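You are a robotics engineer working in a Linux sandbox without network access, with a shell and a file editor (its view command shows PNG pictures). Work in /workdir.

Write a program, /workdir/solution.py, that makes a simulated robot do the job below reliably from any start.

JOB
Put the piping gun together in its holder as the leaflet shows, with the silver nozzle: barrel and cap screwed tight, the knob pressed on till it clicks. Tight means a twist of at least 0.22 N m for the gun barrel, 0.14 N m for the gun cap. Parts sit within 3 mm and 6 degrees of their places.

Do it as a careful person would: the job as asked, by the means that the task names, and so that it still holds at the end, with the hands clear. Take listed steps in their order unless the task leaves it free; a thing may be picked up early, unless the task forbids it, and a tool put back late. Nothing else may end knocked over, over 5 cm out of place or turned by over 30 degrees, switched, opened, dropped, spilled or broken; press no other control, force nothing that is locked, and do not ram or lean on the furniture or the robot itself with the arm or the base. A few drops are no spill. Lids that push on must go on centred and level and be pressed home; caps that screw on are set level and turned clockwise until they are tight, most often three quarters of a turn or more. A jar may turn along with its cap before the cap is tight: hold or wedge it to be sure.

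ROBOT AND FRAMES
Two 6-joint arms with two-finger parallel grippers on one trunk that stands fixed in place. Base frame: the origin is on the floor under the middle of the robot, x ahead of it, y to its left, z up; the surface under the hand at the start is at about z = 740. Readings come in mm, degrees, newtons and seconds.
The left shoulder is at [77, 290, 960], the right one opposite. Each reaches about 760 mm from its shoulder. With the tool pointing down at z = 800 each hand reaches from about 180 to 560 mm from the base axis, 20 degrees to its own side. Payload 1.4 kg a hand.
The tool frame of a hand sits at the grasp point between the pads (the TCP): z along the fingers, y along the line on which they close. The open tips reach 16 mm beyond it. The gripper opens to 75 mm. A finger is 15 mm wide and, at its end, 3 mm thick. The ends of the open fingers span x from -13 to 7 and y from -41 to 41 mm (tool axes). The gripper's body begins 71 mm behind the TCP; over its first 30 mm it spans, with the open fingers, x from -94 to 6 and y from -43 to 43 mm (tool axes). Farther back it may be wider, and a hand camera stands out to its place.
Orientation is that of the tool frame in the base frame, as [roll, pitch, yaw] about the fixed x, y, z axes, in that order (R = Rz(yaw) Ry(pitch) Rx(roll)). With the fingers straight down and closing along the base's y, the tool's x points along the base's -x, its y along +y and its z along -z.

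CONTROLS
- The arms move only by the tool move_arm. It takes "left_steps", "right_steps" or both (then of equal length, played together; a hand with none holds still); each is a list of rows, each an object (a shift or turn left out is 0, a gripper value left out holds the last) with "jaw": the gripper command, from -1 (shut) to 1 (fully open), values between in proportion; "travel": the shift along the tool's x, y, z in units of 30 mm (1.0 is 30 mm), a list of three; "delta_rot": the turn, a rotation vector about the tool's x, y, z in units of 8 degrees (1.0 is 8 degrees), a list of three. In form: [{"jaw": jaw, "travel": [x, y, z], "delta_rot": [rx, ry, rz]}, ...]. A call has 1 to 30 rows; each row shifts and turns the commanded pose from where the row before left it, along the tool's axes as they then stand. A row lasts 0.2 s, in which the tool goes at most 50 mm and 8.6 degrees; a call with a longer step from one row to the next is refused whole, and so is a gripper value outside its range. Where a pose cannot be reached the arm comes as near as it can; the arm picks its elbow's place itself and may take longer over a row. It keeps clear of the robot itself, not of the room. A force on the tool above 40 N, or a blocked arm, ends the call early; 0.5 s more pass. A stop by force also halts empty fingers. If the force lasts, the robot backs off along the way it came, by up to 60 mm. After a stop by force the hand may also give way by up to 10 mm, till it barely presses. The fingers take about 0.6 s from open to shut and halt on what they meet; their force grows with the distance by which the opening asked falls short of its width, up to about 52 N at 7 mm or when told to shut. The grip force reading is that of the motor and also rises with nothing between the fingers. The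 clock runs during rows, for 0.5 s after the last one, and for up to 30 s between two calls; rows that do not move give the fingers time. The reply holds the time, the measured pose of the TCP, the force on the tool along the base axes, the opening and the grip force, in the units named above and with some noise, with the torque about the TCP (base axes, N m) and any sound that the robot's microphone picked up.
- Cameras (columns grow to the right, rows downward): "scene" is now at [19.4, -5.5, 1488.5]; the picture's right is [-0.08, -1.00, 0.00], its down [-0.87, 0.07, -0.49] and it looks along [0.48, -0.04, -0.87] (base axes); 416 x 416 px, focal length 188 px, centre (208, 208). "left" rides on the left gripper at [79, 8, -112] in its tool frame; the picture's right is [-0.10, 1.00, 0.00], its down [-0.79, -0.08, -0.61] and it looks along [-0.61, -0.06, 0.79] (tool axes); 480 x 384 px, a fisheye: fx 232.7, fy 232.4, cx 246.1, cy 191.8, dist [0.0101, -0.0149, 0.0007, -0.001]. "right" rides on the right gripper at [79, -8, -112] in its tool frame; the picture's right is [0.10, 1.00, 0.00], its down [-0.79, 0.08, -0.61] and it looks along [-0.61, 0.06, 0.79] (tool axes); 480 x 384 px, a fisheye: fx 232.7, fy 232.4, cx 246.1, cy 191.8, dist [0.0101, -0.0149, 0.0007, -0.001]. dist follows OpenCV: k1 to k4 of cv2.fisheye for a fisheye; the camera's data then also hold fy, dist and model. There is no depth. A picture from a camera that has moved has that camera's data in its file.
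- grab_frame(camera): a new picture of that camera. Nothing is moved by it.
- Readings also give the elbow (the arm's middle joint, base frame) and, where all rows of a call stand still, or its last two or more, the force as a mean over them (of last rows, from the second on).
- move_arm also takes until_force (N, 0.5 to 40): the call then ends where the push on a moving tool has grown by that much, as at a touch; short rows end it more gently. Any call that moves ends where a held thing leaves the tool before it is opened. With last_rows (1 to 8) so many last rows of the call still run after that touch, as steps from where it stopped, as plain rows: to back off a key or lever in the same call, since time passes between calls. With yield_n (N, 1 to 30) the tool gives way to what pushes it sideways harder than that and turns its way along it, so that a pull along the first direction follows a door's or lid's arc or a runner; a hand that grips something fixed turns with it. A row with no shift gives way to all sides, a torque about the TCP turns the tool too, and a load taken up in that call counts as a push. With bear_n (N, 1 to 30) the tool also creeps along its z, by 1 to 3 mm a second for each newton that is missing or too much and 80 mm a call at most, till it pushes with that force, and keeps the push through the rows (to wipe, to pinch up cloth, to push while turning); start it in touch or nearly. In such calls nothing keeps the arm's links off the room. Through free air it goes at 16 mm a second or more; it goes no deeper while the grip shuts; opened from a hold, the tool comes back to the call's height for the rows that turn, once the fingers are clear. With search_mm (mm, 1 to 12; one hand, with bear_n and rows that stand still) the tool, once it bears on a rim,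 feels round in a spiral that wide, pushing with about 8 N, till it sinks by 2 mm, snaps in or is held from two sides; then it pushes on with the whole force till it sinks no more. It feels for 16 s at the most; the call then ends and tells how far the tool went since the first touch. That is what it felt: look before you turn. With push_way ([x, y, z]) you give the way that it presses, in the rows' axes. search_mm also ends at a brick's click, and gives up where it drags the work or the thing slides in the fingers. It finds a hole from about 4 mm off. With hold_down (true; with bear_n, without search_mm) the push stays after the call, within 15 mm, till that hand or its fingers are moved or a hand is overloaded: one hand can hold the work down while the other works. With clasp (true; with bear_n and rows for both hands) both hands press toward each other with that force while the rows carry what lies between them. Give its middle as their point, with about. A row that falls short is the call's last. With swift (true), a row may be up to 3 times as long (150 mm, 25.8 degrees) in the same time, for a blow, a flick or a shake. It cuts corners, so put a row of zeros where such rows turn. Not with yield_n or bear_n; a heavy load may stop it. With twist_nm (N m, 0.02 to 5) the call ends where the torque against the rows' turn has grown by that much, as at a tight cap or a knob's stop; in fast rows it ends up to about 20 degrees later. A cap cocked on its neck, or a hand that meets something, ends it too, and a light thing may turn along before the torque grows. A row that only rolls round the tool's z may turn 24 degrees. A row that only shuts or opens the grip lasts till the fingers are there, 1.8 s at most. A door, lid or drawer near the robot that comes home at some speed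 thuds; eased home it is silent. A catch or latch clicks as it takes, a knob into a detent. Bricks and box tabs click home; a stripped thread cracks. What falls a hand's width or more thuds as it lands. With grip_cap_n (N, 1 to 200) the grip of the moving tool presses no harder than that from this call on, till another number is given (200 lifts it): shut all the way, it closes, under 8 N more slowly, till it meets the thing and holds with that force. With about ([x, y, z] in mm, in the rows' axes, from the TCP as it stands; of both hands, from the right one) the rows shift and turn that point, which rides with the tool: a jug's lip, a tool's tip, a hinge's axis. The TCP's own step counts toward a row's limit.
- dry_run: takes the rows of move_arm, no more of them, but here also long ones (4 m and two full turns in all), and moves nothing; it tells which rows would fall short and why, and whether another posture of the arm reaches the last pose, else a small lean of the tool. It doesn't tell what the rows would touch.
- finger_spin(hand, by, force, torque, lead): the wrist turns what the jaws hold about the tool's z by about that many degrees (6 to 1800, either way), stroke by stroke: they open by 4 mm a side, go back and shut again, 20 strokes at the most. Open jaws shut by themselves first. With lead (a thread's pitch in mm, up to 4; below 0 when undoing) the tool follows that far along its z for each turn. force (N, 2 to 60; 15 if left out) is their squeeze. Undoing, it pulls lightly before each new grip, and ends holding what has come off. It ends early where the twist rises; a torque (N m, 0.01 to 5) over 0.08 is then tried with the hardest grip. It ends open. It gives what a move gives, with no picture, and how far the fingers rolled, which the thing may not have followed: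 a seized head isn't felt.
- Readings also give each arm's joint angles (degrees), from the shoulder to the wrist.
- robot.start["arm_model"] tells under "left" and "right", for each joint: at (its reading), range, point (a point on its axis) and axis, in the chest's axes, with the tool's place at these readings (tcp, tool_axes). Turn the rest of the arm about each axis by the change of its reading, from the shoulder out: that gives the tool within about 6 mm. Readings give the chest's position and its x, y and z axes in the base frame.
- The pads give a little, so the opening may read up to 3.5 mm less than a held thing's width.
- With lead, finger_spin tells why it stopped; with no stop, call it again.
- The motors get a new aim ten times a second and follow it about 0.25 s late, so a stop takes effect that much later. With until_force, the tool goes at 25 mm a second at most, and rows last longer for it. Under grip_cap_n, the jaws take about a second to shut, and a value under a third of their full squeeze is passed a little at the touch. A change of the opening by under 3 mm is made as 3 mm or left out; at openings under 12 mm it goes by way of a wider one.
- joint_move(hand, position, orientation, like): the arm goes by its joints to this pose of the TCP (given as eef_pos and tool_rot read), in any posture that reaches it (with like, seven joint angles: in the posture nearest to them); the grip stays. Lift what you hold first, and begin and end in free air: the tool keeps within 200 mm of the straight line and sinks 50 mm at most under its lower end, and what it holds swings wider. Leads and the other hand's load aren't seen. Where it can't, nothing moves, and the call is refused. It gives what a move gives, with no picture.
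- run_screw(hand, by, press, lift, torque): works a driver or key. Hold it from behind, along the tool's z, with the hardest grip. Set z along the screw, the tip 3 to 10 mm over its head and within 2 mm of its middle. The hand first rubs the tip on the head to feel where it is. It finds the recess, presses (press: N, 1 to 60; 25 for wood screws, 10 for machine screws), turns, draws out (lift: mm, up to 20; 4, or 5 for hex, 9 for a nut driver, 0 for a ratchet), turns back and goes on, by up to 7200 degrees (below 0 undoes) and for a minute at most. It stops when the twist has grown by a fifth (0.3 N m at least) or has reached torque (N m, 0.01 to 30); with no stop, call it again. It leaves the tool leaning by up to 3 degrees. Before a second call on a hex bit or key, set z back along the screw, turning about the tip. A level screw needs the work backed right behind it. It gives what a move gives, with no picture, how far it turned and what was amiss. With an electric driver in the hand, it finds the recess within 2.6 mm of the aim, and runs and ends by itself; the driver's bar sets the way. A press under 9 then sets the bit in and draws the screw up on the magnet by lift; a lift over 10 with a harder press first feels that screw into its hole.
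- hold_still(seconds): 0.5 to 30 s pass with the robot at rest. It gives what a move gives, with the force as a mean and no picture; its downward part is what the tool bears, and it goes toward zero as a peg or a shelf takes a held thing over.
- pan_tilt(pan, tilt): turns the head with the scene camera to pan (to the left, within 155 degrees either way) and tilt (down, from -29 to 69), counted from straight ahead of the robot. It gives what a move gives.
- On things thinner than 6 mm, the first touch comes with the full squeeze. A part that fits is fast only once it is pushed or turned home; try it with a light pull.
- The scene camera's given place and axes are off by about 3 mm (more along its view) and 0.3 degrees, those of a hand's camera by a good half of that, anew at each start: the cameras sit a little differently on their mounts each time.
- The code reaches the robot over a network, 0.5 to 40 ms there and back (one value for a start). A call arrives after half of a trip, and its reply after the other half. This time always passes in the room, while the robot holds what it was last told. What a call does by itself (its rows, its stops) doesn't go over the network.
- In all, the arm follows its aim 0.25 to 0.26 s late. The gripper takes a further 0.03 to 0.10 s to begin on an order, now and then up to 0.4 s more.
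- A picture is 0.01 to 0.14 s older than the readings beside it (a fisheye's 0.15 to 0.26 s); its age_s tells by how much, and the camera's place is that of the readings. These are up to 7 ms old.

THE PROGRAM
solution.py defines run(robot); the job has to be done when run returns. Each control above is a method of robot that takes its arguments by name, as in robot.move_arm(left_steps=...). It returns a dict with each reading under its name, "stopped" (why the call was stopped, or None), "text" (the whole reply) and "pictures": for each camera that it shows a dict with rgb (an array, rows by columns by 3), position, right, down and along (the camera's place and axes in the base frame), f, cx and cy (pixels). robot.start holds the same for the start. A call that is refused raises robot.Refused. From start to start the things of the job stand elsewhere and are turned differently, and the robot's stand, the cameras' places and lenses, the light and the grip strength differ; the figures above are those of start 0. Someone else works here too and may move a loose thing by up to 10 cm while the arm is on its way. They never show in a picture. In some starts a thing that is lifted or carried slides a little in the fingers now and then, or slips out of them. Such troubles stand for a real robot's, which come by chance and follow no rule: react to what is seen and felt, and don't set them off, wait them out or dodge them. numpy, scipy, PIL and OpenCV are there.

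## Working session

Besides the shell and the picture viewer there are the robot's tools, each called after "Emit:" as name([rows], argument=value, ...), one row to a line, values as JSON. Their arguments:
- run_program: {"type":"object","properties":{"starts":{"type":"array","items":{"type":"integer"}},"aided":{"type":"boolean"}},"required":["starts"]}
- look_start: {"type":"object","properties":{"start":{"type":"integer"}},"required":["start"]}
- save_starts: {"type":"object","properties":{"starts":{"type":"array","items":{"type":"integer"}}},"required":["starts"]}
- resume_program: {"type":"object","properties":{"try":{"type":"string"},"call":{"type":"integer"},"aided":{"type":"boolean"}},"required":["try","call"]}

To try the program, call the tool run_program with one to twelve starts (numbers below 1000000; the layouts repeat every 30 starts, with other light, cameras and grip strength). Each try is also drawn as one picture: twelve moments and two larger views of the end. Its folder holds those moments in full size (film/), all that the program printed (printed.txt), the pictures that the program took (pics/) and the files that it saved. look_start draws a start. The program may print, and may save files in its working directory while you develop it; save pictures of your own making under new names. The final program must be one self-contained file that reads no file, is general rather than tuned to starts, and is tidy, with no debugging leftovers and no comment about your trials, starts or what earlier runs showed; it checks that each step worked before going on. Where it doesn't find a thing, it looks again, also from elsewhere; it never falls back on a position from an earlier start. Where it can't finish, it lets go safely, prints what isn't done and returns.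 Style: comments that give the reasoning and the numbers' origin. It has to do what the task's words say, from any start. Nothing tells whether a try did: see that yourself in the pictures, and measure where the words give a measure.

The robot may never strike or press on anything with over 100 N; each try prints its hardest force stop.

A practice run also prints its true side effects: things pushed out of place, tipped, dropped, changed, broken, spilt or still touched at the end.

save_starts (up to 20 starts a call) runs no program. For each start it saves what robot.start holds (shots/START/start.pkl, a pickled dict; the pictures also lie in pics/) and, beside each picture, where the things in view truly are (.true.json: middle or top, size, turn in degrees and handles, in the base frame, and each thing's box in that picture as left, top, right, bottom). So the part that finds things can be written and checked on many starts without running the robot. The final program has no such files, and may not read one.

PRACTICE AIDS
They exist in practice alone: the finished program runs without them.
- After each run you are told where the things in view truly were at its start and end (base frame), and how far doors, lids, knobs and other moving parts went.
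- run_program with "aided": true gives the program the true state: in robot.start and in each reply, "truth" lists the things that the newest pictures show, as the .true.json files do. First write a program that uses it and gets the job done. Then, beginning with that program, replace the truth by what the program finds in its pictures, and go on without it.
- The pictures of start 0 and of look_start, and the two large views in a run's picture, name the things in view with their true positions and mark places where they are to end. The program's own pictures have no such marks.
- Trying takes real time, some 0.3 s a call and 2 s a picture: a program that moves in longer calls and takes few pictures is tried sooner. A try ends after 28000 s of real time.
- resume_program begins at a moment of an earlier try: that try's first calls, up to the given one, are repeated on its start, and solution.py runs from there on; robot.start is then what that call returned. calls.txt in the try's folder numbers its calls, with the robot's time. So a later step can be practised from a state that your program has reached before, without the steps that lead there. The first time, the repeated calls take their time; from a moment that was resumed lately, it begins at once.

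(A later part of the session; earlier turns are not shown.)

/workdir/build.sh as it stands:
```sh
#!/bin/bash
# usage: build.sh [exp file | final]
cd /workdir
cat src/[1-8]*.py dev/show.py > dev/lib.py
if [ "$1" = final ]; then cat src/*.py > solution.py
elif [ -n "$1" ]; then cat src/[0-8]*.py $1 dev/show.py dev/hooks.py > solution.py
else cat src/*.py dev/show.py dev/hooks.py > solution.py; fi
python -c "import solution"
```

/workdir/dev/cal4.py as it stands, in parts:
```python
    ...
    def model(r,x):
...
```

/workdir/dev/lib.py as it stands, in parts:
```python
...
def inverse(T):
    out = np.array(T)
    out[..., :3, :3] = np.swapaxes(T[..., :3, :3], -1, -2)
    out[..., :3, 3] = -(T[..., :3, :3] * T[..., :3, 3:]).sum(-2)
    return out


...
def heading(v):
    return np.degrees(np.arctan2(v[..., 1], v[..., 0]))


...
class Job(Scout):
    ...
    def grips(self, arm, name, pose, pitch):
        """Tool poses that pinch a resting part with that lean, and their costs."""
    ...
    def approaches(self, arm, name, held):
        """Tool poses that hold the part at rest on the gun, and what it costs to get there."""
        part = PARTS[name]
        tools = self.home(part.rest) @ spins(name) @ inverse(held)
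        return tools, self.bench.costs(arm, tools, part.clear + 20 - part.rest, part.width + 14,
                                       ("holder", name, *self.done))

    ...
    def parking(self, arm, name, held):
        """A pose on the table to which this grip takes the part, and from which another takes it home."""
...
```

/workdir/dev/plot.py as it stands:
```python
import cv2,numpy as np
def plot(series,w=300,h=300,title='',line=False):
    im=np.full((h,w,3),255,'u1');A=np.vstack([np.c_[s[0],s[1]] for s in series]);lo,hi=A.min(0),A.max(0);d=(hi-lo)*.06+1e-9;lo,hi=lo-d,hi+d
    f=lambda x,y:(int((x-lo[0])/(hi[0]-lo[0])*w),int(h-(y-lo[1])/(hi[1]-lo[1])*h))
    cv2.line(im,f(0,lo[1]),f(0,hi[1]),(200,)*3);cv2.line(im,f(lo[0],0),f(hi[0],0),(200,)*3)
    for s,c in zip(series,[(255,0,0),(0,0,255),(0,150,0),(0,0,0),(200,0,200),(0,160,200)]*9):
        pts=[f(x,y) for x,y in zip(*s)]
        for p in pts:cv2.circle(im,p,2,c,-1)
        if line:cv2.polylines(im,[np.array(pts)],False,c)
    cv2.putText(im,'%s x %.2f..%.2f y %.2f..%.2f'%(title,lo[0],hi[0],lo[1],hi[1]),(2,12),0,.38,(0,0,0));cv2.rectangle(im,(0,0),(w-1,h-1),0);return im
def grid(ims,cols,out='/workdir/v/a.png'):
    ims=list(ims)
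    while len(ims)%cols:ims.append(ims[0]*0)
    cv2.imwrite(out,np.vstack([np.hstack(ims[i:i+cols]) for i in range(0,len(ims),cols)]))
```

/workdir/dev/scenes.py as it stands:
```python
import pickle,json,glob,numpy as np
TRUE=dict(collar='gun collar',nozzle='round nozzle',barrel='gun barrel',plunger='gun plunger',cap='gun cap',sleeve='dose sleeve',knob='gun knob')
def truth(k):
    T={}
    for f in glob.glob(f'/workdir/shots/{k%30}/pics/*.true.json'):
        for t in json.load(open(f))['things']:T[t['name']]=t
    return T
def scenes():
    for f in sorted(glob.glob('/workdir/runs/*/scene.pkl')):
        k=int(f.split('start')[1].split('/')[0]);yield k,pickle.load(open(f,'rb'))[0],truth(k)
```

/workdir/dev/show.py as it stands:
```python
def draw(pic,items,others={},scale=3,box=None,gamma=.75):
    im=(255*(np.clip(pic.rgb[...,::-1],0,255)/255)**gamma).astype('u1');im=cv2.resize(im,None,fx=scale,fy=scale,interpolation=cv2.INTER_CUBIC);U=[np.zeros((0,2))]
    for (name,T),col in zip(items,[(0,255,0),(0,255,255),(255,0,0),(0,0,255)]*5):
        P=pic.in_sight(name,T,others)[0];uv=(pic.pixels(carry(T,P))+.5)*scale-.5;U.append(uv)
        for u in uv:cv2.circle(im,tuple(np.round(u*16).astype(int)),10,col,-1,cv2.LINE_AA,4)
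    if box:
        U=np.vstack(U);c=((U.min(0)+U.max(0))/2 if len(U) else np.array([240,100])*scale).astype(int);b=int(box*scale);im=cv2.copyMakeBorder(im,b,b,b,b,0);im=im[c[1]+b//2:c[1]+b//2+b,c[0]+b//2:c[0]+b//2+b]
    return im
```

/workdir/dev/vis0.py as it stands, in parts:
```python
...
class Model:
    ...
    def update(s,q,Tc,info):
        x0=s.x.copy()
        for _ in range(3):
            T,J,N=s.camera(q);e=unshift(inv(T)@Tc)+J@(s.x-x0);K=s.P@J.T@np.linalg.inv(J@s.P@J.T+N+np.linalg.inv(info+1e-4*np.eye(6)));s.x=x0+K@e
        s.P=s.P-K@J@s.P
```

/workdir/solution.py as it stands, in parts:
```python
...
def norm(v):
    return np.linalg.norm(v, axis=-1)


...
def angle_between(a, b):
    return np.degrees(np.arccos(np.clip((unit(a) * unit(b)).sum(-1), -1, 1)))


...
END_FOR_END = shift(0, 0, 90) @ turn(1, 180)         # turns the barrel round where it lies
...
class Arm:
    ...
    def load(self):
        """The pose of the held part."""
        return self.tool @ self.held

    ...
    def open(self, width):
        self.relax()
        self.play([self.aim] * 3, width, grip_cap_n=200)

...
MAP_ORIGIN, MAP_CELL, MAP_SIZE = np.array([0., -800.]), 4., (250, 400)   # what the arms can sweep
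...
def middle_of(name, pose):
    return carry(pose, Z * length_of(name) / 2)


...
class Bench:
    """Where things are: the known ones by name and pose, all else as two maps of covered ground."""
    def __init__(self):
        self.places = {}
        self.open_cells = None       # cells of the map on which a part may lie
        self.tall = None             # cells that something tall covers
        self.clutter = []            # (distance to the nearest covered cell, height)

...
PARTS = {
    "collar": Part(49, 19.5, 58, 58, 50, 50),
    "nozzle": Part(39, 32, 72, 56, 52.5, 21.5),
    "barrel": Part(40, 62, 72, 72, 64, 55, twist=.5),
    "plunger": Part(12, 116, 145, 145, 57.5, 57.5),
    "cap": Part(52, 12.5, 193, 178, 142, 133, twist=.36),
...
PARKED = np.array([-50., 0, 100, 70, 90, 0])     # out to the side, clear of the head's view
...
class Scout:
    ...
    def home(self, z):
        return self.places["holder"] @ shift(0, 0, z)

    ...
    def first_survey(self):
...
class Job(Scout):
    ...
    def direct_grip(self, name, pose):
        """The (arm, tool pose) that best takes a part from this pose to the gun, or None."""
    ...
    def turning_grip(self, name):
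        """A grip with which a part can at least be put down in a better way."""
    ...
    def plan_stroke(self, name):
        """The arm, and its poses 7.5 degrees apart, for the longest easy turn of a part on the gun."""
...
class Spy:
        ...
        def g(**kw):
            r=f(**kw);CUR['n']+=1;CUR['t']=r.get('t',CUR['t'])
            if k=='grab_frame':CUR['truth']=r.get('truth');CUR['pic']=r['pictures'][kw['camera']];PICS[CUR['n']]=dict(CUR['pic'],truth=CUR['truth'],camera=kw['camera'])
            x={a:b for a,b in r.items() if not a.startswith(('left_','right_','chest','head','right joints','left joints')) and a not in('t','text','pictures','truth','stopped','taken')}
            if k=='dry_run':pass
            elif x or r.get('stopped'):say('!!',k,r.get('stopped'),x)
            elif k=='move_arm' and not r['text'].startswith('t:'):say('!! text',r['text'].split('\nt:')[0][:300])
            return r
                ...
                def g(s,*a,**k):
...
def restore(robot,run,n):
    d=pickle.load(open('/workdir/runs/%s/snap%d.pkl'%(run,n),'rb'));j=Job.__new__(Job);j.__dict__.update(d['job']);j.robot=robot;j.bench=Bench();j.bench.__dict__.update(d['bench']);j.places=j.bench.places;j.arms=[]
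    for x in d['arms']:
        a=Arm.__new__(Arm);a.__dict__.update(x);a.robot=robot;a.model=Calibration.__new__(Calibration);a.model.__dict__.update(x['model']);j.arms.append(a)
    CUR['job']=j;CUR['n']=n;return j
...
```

Emit:
run_program(starts=[51,52,53,54,55,56,57,58,59], aided=true)

```text
start 51: the program ran to its end; ended at 10 s after 6 calls; force stops 0; side effects: none; picture: runs/024_start51/film.png
truly, at the start (base frame, mm): gun collar middle [622.0, 167.0, 752.0], turned 36.0 degrees; round nozzle middle [487.0, -204.0, 757.0], turned -123.0 degrees; gun plunger middle [520.0, -101.0, 807.0], turned 21.0 degrees; dose sleeve middle [402.0, -189.0, 751.0], turned -59.0 degrees; gun barrel middle [510.0, -1.0, 760.0], turned -87.0 degrees; gun cap middle [274.0, -120.0, 749.0], turned 177.0 degrees; gun knob middle [346.0, -253.0, 752.0], turned -67.0 degrees; star nozzle middle [425.0, 54.0, 762.0], turned -90.0 degrees; nozzle block middle [425.0, 90.0, 750.0], turned -90.0 degrees; mill crank middle [340.0, 390.0, 749.0], turned 0.0 degrees; leaflet middle [696.0, -211.0, 873.0], turned -94.0 degrees; long shaft roller middle [453.0, 432.0, 770.0], turned 16.0 degrees; thumb nut middle [330.0, 475.0, 748.0], turned -90.0 degrees
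truly, at the end (base frame, mm): gun collar middle [622.0, 167.0, 752.0], turned 36.0 degrees; round nozzle middle [487.0, -204.0, 757.0], turned -123.0 degrees; gun plunger middle [520.0, -101.0, 807.0], turned 21.0 degrees; dose sleeve middle [402.0, -189.0, 751.0], turned -59.0 degrees; gun barrel middle [510.0, -1.0, 760.0], turned -87.0 degrees; gun cap middle [274.0, -120.0, 749.0], turned 177.0 degrees; gun knob middle [346.0, -253.0, 752.0], turned -67.0 degrees; thumb nut middle [330.0, 535.0, 748.0], turned -90.0 degrees; thumb nut middle [330.0, 475.0, 748.0], turned -90.0 degrees; mill crank middle [340.0, 390.0, 749.0], turned 0.0 degrees; long shaft roller middle [453.0, 432.0, 770.0], turned 16.0 degrees; roller rest middle [495.0, 455.0, 747.0], turned -90.0 degrees; short shaft roller middle [537.0, 455.0, 770.0], turned 1.0 degrees; flour drawer middle [365.0, 820.0, 761.0], turned -90.0 degrees
[0 0] > first_survey
[6 10] SNAP 
[6 10] cpu 1.80

start 52: the program ran to its end; ended at 10 s after 6 calls; force stops 0; side effects: none; picture: runs/024_start52/film.png
truly, at the start (base frame, mm): gun collar middle [265.0, 150.0, 752.0], turned -64.0 degrees; round nozzle middle [270.0, 10.0, 757.0], turned 61.0 degrees; gun plunger middle [357.0, -265.0, 807.0], turned -148.0 degrees; dose sleeve middle [449.0, -205.0, 751.0], turned -29.0 degrees; gun barrel middle [489.0, -72.0, 760.0], turned -36.0 degrees; gun cap middle [346.0, -158.0, 749.0], turned -117.0 degrees; gun knob middle [302.0, -90.0, 752.0], turned 89.0 degrees; star nozzle middle [375.0, 154.0, 762.0], turned -90.0 degrees; nozzle block middle [375.0, 190.0, 750.0], turned -90.0 degrees; leaflet middle [695.0, 101.0, 873.0], turned -83.0 degrees; mill crank middle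 [290.0, 490.0, 749.0], turned 0.0 degrees
truly, at the end (base frame, mm): gun collar middle [265.0, 150.0, 752.0], turned -64.0 degrees; round nozzle middle [270.0, 10.0, 757.0], turned 61.0 degrees; gun plunger middle [357.0, -265.0, 807.0], turned -148.0 degrees; dose sleeve middle [449.0, -205.0, 751.0], turned -29.0 degrees; gun barrel middle [489.0, -72.0, 760.0], turned -36.0 degrees; gun cap middle [346.0, -158.0, 749.0], turned -117.0 degrees; gun knob middle [302.0, -90.0, 752.0], turned 89.0 degrees; mill crank middle [290.0, 490.0, 749.0], turned 0.0 degrees; thumb nut middle [280.0, 575.0, 748.0], turned -90.0 degrees; thumb nut middle [280.0, 635.0, 748.0], turned -90.0 degrees; long shaft roller middle [403.0, 532.0, 770.0], turned 16.0 degrees; roller rest middle [445.0, 555.0, 747.0], turned -90.0 degrees; short shaft roller middle [487.0, 555.0, 770.0], turned 1.0 degrees; nozzle block middle [375.0, 190.0, 750.0], turned -90.0 degrees; star nozzle middle [375.0, 154.0, 762.0], turned -90.0 degrees
[0 0] > first_survey
[6 10] SNAP 
[6 10] cpu 2.18

start 53: the program ran to its end; ended at 8 s after 6 calls; force stops 0; side effects: none; picture: runs/024_start53/film.png
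truly, at the start (base frame, mm): gun collar middle [426.0, 278.0, 752.0], turned 133.0 degrees; round nozzle middle [552.0, 174.0, 757.0], turned 78.0 degrees; gun plunger middle [424.0, -160.0, 807.0], turned 80.0 degrees; dose sleeve middle [503.0, -123.0, 751.0], turned -47.0 degrees; gun barrel middle [481.0, -28.0, 760.0], turned -109.0 degrees; gun cap middle [242.0, -118.0, 749.0], turned -50.0 degrees; gun knob middle [397.0, -218.0, 752.0], turned -77.0 degrees; mill crank middle [290.0, 440.0, 749.0], turned 0.0 degrees; thumb nut middle [280.0, 525.0, 748.0], turned -90.0 degrees; long shaft roller middle [403.0, 482.0, 770.0], turned 16.0 degrees; thumb nut middle [280.0, 585.0, 748.0], turned -90.0 degrees; roller rest middle [445.0, 505.0, 747.0], turned -90.0 degrees; short shaft roller middle [487.0, 505.0, 770.0], turned 1.0 degrees; nozzle block middle [375.0, 140.0, 750.0], turned -90.0 degrees; star nozzle middle [375.0, 104.0, 762.0], turned -90.0 degrees
truly, at the end (base frame, mm): gun collar middle [426.0, 278.0, 752.0], turned 133.0 degrees; round nozzle middle [552.0, 174.0, 757.0], turned 78.0 degrees; gun plunger middle [424.0, -160.0, 807.0], turned 80.0 degrees; dose sleeve middle [503.0, -123.0, 751.0], turned -47.0 degrees; gun barrel middle [481.0, -28.0, 760.0], turned -109.0 degrees; gun cap middle [242.0, -118.0, 749.0], turned -50.0 degrees; gun knob middle [397.0, -218.0, 752.0], turned -77.0 degrees; thumb nut middle [280.0, 525.0, 748.0], turned -90.0 degrees; thumb nut middle [280.0, 585.0, 748.0], turned -90.0 degrees; mill crank middle [290.0, 440.0, 749.0], turned 0.0 degrees; long shaft roller middle [403.0, 482.0, 770.0], turned 16.0 degrees; roller rest middle [445.0, 505.0, 747.0], turned -90.0 degrees; short shaft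 roller middle [487.0, 505.0, 770.0], turned 1.0 degrees; flour drawer middle [315.0, 870.0, 761.0], turned -90.0 degrees
[0 0] > first_survey
[6 8] SNAP 
[6 8] cpu 2.30

start 54: the program ran to its end; ended at 9 s after 6 calls; force stops 0; side effects: none; picture: runs/024_start54/film.png
truly, at the start (base frame, mm): gun collar middle [350.0, 237.0, 752.0], turned -153.0 degrees; round nozzle middle [583.0, 286.0, 757.0], turned 93.0 degrees; gun plunger middle [362.0, -113.0, 807.0], turned 99.0 degrees; dose sleeve middle [487.0, -20.0, 751.0], turned 136.0 degrees; gun barrel middle [372.0, 5.0, 760.0], turned 131.0 degrees; gun cap middle [582.0, 133.0, 749.0], turned -127.0 degrees; gun knob middle [572.0, -76.0, 752.0], turned -161.0 degrees; mill crank middle [390.0, 590.0, 749.0], turned 0.0 degrees; thumb nut middle [380.0, 675.0, 748.0], turned -90.0 degrees; thumb nut middle [380.0, 735.0, 748.0], turned -90.0 degrees; long shaft roller middle [503.0, 632.0, 770.0], turned 16.0 degrees; nozzle block middle [475.0, 290.0, 750.0], turned -90.0 degrees; star nozzle middle [475.0, 254.0, 762.0], turned -90.0 degrees; roller rest middle [545.0, 655.0, 747.0], turned -90.0 degrees
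truly, at the end (base frame, mm): gun collar middle [350.0, 237.0, 752.0], turned -153.0 degrees; round nozzle middle [583.0, 286.0, 757.0], turned 93.0 degrees; gun plunger middle [362.0, -113.0, 807.0], turned 99.0 degrees; dose sleeve middle [487.0, -20.0, 751.0], turned 136.0 degrees; gun barrel middle [372.0, 5.0, 760.0], turned 131.0 degrees; gun cap middle [582.0, 133.0, 749.0], turned -127.0 degrees; gun knob middle [572.0, -76.0, 752.0], turned -161.0 degrees; mill crank middle [390.0, 590.0, 749.0], turned 0.0 degrees; thumb nut middle [380.0, 675.0, 748.0], turned -90.0 degrees; thumb nut middle [380.0, 735.0, 748.0], turned -90.0 degrees; long shaft roller middle [503.0, 632.0, 770.0], turned 16.0 degrees; nozzle block middle [475.0, 290.0, 750.0], turned -90.0 degrees; star nozzle middle [475.0, 254.0, 762.0], turned -90.0 degrees; roller rest middle [545.0, 655.0, 747.0], turned -90.0 degrees; short shaft roller middle [587.0, 655.0, 770.0], turned 1.0 degrees
[0 0] > first_survey
[6 9] SNAP 
[6 9] cpu 1.50

start 55: the program ran to its end; ended at 10 s after 6 calls; force stops 0; side effects: none; picture: runs/024_start55/film.png
truly, at the start (base frame, mm): gun collar middle [492.0, -56.0, 752.0], turned -140.0 degrees; round nozzle middle [474.0, 22.0, 757.0], turned -180.0 degrees; gun plunger middle [274.0, -47.0, 807.0], turned -46.0 degrees; dose sleeve middle [347.0, -83.0, 751.0], turned 46.0 degrees; gun barrel middle [494.0, 290.0, 760.0], turned 154.0 degrees; gun cap middle [475.0, -253.0, 749.0], turned 12.0 degrees; gun knob middle [203.0, -34.0, 752.0], turned -46.0 degrees; star nozzle middle [375.0, 154.0, 762.0], turned -90.0 degrees; nozzle block middle [375.0, 190.0, 750.0], turned -90.0 degrees; leaflet middle [686.0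, -127.0, 873.0], turned -87.0 degrees; mill crank middle [290.0, 490.0, 749.0], turned 0.0 degrees
truly, at the end (base frame, mm): gun collar middle [492.0, -56.0, 752.0], turned -140.0 degrees; round nozzle middle [474.0, 22.0, 757.0], turned -180.0 degrees; gun plunger middle [274.0, -47.0, 807.0], turned -46.0 degrees; dose sleeve middle [347.0, -83.0, 751.0], turned 46.0 degrees; gun barrel middle [494.0, 290.0, 760.0], turned 154.0 degrees; gun cap middle [475.0, -253.0, 749.0], turned 12.0 degrees; gun knob middle [203.0, -34.0, 752.0], turned -46.0 degrees; mill crank middle [290.0, 490.0, 749.0], turned 0.0 degrees; thumb nut middle [280.0, 575.0, 748.0], turned -90.0 degrees; thumb nut middle [280.0, 635.0, 748.0], turned -90.0 degrees; long shaft roller middle [403.0, 532.0, 770.0], turned 16.0 degrees; roller rest middle [445.0, 555.0, 747.0], turned -90.0 degrees; short shaft roller middle [487.0, 555.0, 770.0], turned 1.0 degrees; nozzle block middle [375.0, 190.0, 750.0], turned -90.0 degrees; star nozzle middle [375.0, 154.0, 762.0], turned -90.0 degrees
[0 0] > first_survey
[6 10] SNAP 
[6 10] cpu 2.83

start 56: the program ran to its end; ended at 11 s after 6 calls; force stops 0; side effects: none; picture: runs/024_start56/film.png
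truly, at the start (base frame, mm): gun collar middle [643.0, 148.0, 752.0], turned -5.0 degrees; round nozzle middle [280.0, 181.0, 757.0], turned 162.0 degrees; gun plunger middle [529.0, -128.0, 807.0], turned 102.0 degrees; dose sleeve middle [361.0, -156.0, 751.0], turned -57.0 degrees; gun barrel middle [576.0, 50.0, 760.0], turned -85.0 degrees; gun cap middle [267.0, -259.0, 749.0], turned 107.0 degrees; gun knob middle [271.0, -10.0, 752.0], turned 20.0 degrees; star nozzle middle [425.0, 104.0, 762.0], turned -90.0 degrees; nozzle block middle [425.0, 140.0, 750.0], turned -90.0 degrees; mill crank middle [340.0, 440.0, 749.0], turned 0.0 degrees
truly, at the end (base frame, mm): gun collar middle [643.0, 148.0, 752.0], turned -5.0 degrees; round nozzle middle [280.0, 181.0, 757.0], turned 162.0 degrees; gun plunger middle [529.0, -128.0, 807.0], turned 102.0 degrees; dose sleeve middle [361.0, -156.0, 751.0], turned -57.0 degrees; gun barrel middle [576.0, 50.0, 760.0], turned -85.0 degrees; gun cap middle [267.0, -259.0, 749.0], turned 107.0 degrees; gun knob middle [271.0, -10.0, 752.0], turned 20.0 degrees; thumb nut middle [330.0, 525.0, 748.0], turned -90.0 degrees; thumb nut middle [330.0, 585.0, 748.0], turned -90.0 degrees; mill crank middle [340.0, 440.0, 749.0], turned 0.0 degrees; long shaft roller middle [453.0, 482.0, 770.0], turned 16.0 degrees; roller rest middle [495.0, 505.0, 747.0], turned -90.0 degrees; short shaft roller middle [537.0, 505.0, 770.0], turned 1.0 degrees
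[0 0] > first_survey
[6 11] SNAP 
[6 11] cpu 1.80

start 57: the program ran to its end; ended at 10 s after 6 calls; force stops 0; side effects: none; picture: runs/024_start57/film.png
truly, at the start (base frame, mm): gun collar middle [556.0, 63.0, 752.0], turned -143.0 degrees; round nozzle middle [292.0, -37.0, 757.0], turned -178.0 degrees; gun plunger middle [270.0, -141.0, 807.0], turned 73.0 degrees; dose sleeve middle [615.0, -295.0, 751.0], turned -176.0 degrees; gun barrel middle [568.0, -57.0, 760.0], turned -83.0 degrees; gun cap middle [514.0, -153.0, 749.0], turned 21.0 degrees; gun knob middle [374.0, -229.0, 752.0], turned 141.0 degrees; star nozzle middle [425.0, 104.0, 762.0], turned -90.0 degrees; nozzle block middle [425.0, 140.0, 750.0], turned -90.0 degrees
truly, at the end (base frame, mm): gun collar middle [556.0, 63.0, 752.0], turned -143.0 degrees; round nozzle middle [292.0, -37.0, 757.0], turned -178.0 degrees; gun plunger middle [270.0, -141.0, 807.0], turned 73.0 degrees; dose sleeve middle [615.0, -295.0, 751.0], turned -176.0 degrees; gun barrel middle [568.0, -57.0, 760.0], turned -83.0 degrees; gun cap middle [514.0, -153.0, 749.0], turned 21.0 degrees; gun knob middle [374.0, -229.0, 752.0], turned 141.0 degrees; thumb nut middle [330.0, 525.0, 748.0], turned -90.0 degrees; mill crank middle [340.0, 440.0, 749.0], turned 0.0 degrees; thumb nut middle [330.0, 585.0, 748.0], turned -90.0 degrees; long shaft roller middle [453.0, 482.0, 770.0], turned 16.0 degrees; roller rest middle [495.0, 505.0, 747.0], turned -90.0 degrees; short shaft roller middle [537.0, 505.0, 770.0], turned 1.0 degrees
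[0 0] > first_survey
[6 10] SNAP 
[6 10] cpu 1.73

start 58: the program ran to its end; ended at 11 s after 6 calls; force stops 0; side effects: none; picture: runs/024_start58/film.png
truly, at the start (base frame, mm): gun collar middle [269.0, -77.0, 752.0], turned 138.0 degrees; round nozzle middle [345.0, -41.0, 757.0], turned -8.0 degrees; gun plunger middle [396.0, -402.0, 807.0], turned 6.0 degrees; dose sleeve middle [382.0, -334.0, 751.0], turned 83.0 degrees; gun barrel middle [462.0, 23.0, 760.0], turned 84.0 degrees; gun cap middle [433.0, -209.0, 749.0], turned -121.0 degrees; gun knob middle [288.0, -266.0, 752.0], turned 22.0 degrees; star nozzle middle [375.0, 54.0, 762.0], turned -90.0 degrees; nozzle block middle [375.0, 90.0, 750.0], turned -90.0 degrees; leaflet middle [653.0, -105.0, 873.0], turned -97.0 degrees
truly, at the end (base frame, mm): gun collar middle [269.0, -77.0, 752.0], turned 138.0 degrees; round nozzle middle [345.0, -41.0, 757.0], turned -8.0 degrees; gun plunger middle [396.0, -402.0, 807.0], turned 6.0 degrees; dose sleeve middle [382.0, -334.0, 751.0], turned 83.0 degrees; gun barrel middle [462.0, 23.0, 760.0], turned 84.0 degrees; gun cap middle [433.0, -209.0, 749.0], turned -121.0 degrees; gun knob middle [288.0, -266.0, 752.0], turned 22.0 degrees; thumb nut middle [280.0, 535.0, 748.0], turned -90.0 degrees; thumb nut middle [280.0, 475.0, 748.0], turned -90.0 degrees; mill crank middle [290.0, 390.0, 749.0], turned 0.0 degrees; long shaft roller middle [403.0, 432.0, 770.0], turned 16.0 degrees; roller rest middle [445.0, 455.0, 747.0], turned -90.0 degrees; short shaft roller middle [487.0, 455.0, 770.0], turned 1.0 degrees; flour drawer middle [315.0, 820.0, 761.0], turned -90.0 degrees
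[0 0] > first_survey
[6 11] SNAP 
[6 11] cpu 2.31

start 59: the program ran to its end; ended at 8 s after 6 calls; force stops 0; side effects: none; picture: runs/024_start59/film.png
truly, at the start (base frame, mm): gun collar middle [227.0, 260.0, 752.0], turned 168.0 degrees; round nozzle middle [269.0, 63.0, 757.0], turned 25.0 degrees; gun plunger middle [260.0, 172.0, 807.0], turned -2.0 degrees; dose sleeve middle [559.0, 140.0, 751.0], turned 56.0 degrees; gun barrel middle [457.0, 24.0, 760.0], turned -99.0 degrees; gun cap middle [448.0, -89.0, 749.0], turned 115.0 degrees; gun knob middle [519.0, -64.0, 752.0], turned -170.0 degrees; star nozzle middle [375.0, 254.0, 762.0], turned -90.0 degrees; nozzle block middle [375.0, 290.0, 750.0], turned -90.0 degrees; mill crank middle [290.0, 590.0, 749.0], turned 0.0 degrees
truly, at the end (base frame, mm): gun collar middle [227.0, 260.0, 752.0], turned 168.0 degrees; round nozzle middle [269.0, 63.0, 757.0], turned 25.0 degrees; gun plunger middle [260.0, 172.0, 807.0], turned -2.0 degrees; dose sleeve middle [559.0, 140.0, 751.0], turned 56.0 degrees; gun barrel middle [457.0, 24.0, 760.0], turned -99.0 degrees; gun cap middle [448.0, -89.0, 749.0], turned 115.0 degrees; gun knob middle [519.0, -64.0, 752.0], turned -170.0 degrees; mill crank middle [290.0, 590.0, 749.0], turned 0.0 degrees; thumb nut middle [280.0, 675.0, 748.0], turned -90.0 degrees; long shaft roller middle [403.0, 632.0, 770.0], turned 16.0 degrees; nozzle block middle [375.0, 290.0, 750.0], turned -90.0 degrees; thumb nut middle [280.0, 735.0, 748.0], turned -90.0 degrees; star nozzle middle [375.0, 254.0, 762.0], turned -90.0 degrees; roller rest middle [445.0, 655.0, 747.0], turned -90.0 degrees; short shaft roller middle [487.0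, 655.0, 770.0], turned 1.0 degrees
[0 0] > first_survey
[6 8] SNAP 
[6 8] cpu 1.85
```

```bash
cd /workdir && ./build.sh && cat > dev/offjob.py <<'E'
import sys;sys.path.insert(0,'/workdir/dev');sys.path.insert(0,'/workdir')
import solution as S
from solution import *
from scenes import truth,scenes
S.say=lambda *a:None
class Fake:
    def __init__(s,d):s.d=d
    def pan_tilt(s,**k):pass
    def grab_frame(s,camera):return {'pictures':{'scene':s.d}}
def job_for(d):
    j=restore(Fake(d),'021_start0',34);j.bench=Bench();j.places=j.bench.places;j.done=[]
    for a in j.arms:a.q=PARKED.copy();a.anchor=lambda:None;a.glide=lambda *a,**k:None;a.model.state[:]=0
    j.first_survey();return j
def alljobs():
    try:return pickle.load(open('/tmp/jobs.pkl','rb'))
    except Exception:pass
    out={}
    for k,d,T in scenes():
        j=job_for(d);out[k%30]=(dict(j.bench.__dict__),T)
    pickle.dump(out,open('/tmp/jobs.pkl','wb'));return out
def quick(b):
    j=restore(None,'021_start0',34);j.bench.__dict__.update(b);j.bench.places=j.places=dict(b['places']);j.done=[]
    for a in j.arms:a.q=PARKED.copy();a.model.state[:]=0
    return j
E
cat > dev/t_feas.py <<'E'
from offjob import *
from plot import grid as G
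ims=[]
for k,(b,T) in sorted(alljobs().items()):
    j=quick(b);out=[]
    im=np.dstack([b['tall']*200,b['open_cells']*80,(b['clutter'][0][0]==0)*200]).astype('u1')
    for n,p in j.places.items():cv2.circle(im,tuple(((middle_of(n,p)[:2]-MAP_ORIGIN)/4).astype(int)[::-1].tolist()),3,(255,255,255),-1)
    im=np.ascontiguousarray(im[::-1,::-1][20:-30,30:-80]);cv2.putText(im,str(k),(4,14),0,.5,(255,255,255));ims.append(im)
    for n in PARTS:
        if n not in j.places:out.append(n+' MISSING');continue
        t=T.get(TRUE[n]);e=norm((middle_of(n,j.places[n])-t['centre'])[:2]) if t else 0
        if e>14 or (j.places[n][2,2]>.9)==(n=='barrel'):out.append('ERR %s %.0f %.1f'%(n,e,j.places[n][2,2]))
        for w in [j.places[n]]+([j.places[n]@END_FOR_END] if n=='barrel' else []):
            j.places[n]=w;g=j.direct_grip(n,w)
            if g:out.append('%s%s%d'%(n[:1],g[0].name[0].upper(),angle_between(g[1][:3,2],-w[:3,2])))
            else:
                try:j.turning_grip(n);out.append(n[:3]+'-TURN')
                except Trouble:out.append(n[:3]+'-NONE%s'%w[:2,3].round())
        if n in('barrel','cap','knob'):
            try:j.plan_stroke(n)
            except Trouble:out.append('(NOSTROKE)')
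        j.places[n]=j.home(PARTS[n].seat);j.done.append(n)
    print(k,' '.join(out),flush=True)
G(ims,6)
E
rm -f /tmp/jobs.pkl; cd dev && time python t_feas.py
```

```text
0 cL20 nL40 bL70 bL50 pR30 cR20 sR20 kR20
1 cL45 nR20 bR90 bR55 pR30 cR20 sL20 kL20
2 cL20 nL20 bL70 bL50 pR40 cL30 sR30 kR30
3 cL20 nL20 bL70 bL80 pR30 cR20 sL20 kL20
4 cL20 nL20 bR80 bL60 pL40 cR30 sL30 kR30
5 cL20 nL20 bar-NONE[386. -40.] bL60 pL40 cR20 sR20 kL30
6 cL10 nL30 bL90 bR45 pR30 cR20 sR30 kL20
7 cR50 nR20 bL55 bar-NONE[438.  35.] pR40 cR20 sR20 kR30
8 cR20 nR20 bR45 bL80 pR20 cR20 sR20 kR20
9 cL20 nL20 bL50 bL70 pL40 cR30 sL20 kL20
10 cR20 nR20 bL70 bL80 pR30 cL30 sR20 kR20
11 cL20 nL20 bR50 bL60 pR30 cR30 sR20 kR20
12 cL20 nL20 bR80 bL80 pR30 cL20 sL20 kR30
13 cR20 nR20 bL55 bar-NONE[590.   7.] pR30 cR20 sR20 kR20
14 cL20 nL20 bar-TURN bL70 pR40 cL20 sL20 kL20
15 cL20 nL20 bR80 bL80 pR30 cR20 sR30 kL30
16 cL20 nL20 ERR barrel 19 -1.0 bar-TURN bL20 pL50 cL30 sR40 kL20
17 cR20 nR20 bL45 bar-TURN pR30 cL30 sR30 kR30
18 cR30 nL20 bL80 bL70 pL40 cL20 sR30 kL20
19 cL20 nL20 bR60 bR80 pR30 cL30 sR20 kR20
20 cR20 nR20 bR60 bR60 pR40 cR20 sR20 kR40
21 cL30 nR20 bL55 bR55 pR30 cR20 sR30 kR20
22 cL20 nL20 bR80 bR80 pR30 cR20 sR20 kR20
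23 cL20 nL20 bR55 bL60 pR20 cR20 sR20 kR20
24 cL20 nL20 bR50 bR60 pL30 cL20 sL20 kL40
25 cR20 nL20 bL80 bL45 pR30 cR20 sR30 kL50
26 cL40 nL20 bL50 bR70 pR30 cR20 sR20 kR20
27 cL20 nR20 bL45 bR60 pR30 cR20 sR20 kR20
28 cR20 ERR nozzle 429 1.0 nL20 bL60 bR45 pR20 cR20 sR20 kR20
29 cL45 nL20 bL50 bR45 pL20 cL20 sL40 kL30
real	1m12.336s
user	1m11.269s
sys	0m1.276s
```

View /workdir/v/a.png

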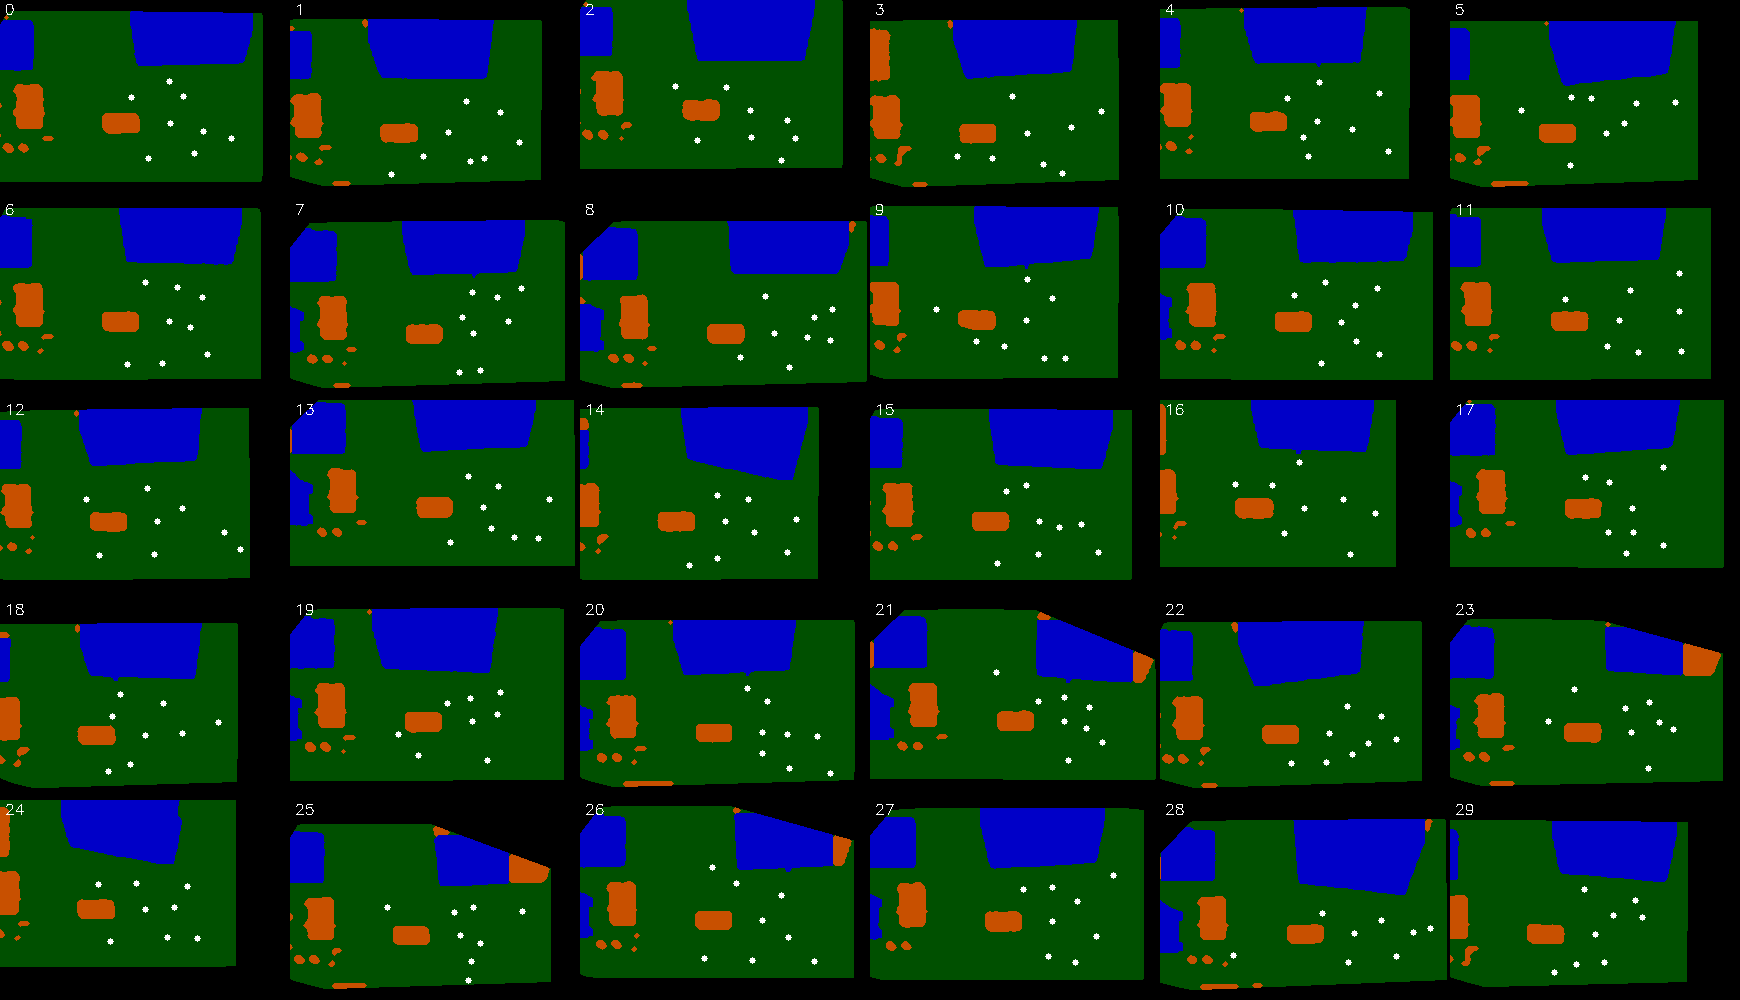

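```bash
cd /workdir/dev && cat > t_dbg.py <<'E'
from offjob import *
A=alljobs()
for k,flip in((5,0),(7,1),(13,1),(14,0),(17,1)):
    j=quick(A[k][0])
    for n in('collar','nozzle'):j.places[n]=j.home(PARTS[n].seat);j.done.append(n)
    w=j.places['barrel']@(END_FOR_END if flip else np.eye(4));j.places['barrel']=w
    print(k,'mid',middle_of('barrel',w).round(),'axis %.0f'%heading(w[:3,2]),'true yaw',A[k][1]['gun barrel']['yaw'],{n:p[:2,3].round().tolist() for n,p in j.places.items() if n not in j.done and norm(p[:2,3]-middle_of('barrel',w)[:2])<170})
    for arm in j.arms:
        o=[]
        for pitch in range(-165,181,15):
            t,c=j.grips(arm,'barrel',w,pitch)
            if np.any(c<np.inf):
                held=inverse(t[c.argmin()])@w;o.append('%d:%.1f/%.1f/%s'%(pitch,c.min(),j.approaches(arm,'barrel',held)[1].min(),j.parking(arm,'barrel',held) is not None))
        print('  ',arm.name,*o)
for k in (0,1,2):print(k,A[k][1]['gun barrel']['yaw'])
E
python t_dbg.py; cd ..; for r in 0 2; do python - <<E
import pickle,numpy as np
D=pickle.load(open('/workdir/runs/021_start$r/log.pkl','rb'))
f=[f for f in D['log'] if f['kind']=='fit' and f['name']=='barrel' and abs(f['pose'][2,2])<.1][-1];print(np.degrees(np.arctan2(f['pose'][1,2],f['pose'][0,2])))
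E
done
```

```text
5 mid [425. -18. 760.] axis 30 true yaw 22.0 {'holder': [387.0, 53.0], 'knob': [527.0, 114.0], 'cap': [507.0, -66.0], 'barrel': [386.0, -40.0]}
   left
   right
7 mid [450.  -9. 760.] axis -75 true yaw 101.0 {'holder': [384.0, -52.0], 'sleeve': [530.0, -148.0], 'barrel': [438.0, 35.0], 'plunger': [550.0, -49.0]}
   left
   right
13 mid [612. -32. 760.] axis -60 true yaw 115.0 {'holder': [490.0, -94.0], 'barrel': [590.0, 7.0], 'plunger': [574.0, -155.0]}
   left
   right
14 mid [259. 241. 760.] axis 150 true yaw 146.0 {'barrel': [298.0, 218.0]}
   left -135:1.1/inf/True -120:0.0/inf/True -105:0.1/inf/True -90:4.4/inf/True
   right -135:6.9/inf/True -120:3.7/inf/True 120:4.8/inf/True 135:4.4/inf/True
17 mid [610. 136. 760.] axis -45 true yaw 139.0 {'barrel': [578.0, 168.0], 'cap': [591.0, 41.0]}
   left 120:0.2/inf/True 135:4.3/inf/True
   right
0 -85.0
1 36.0
2 -125.0
-85.2340279769526
-125.63542092500823
```

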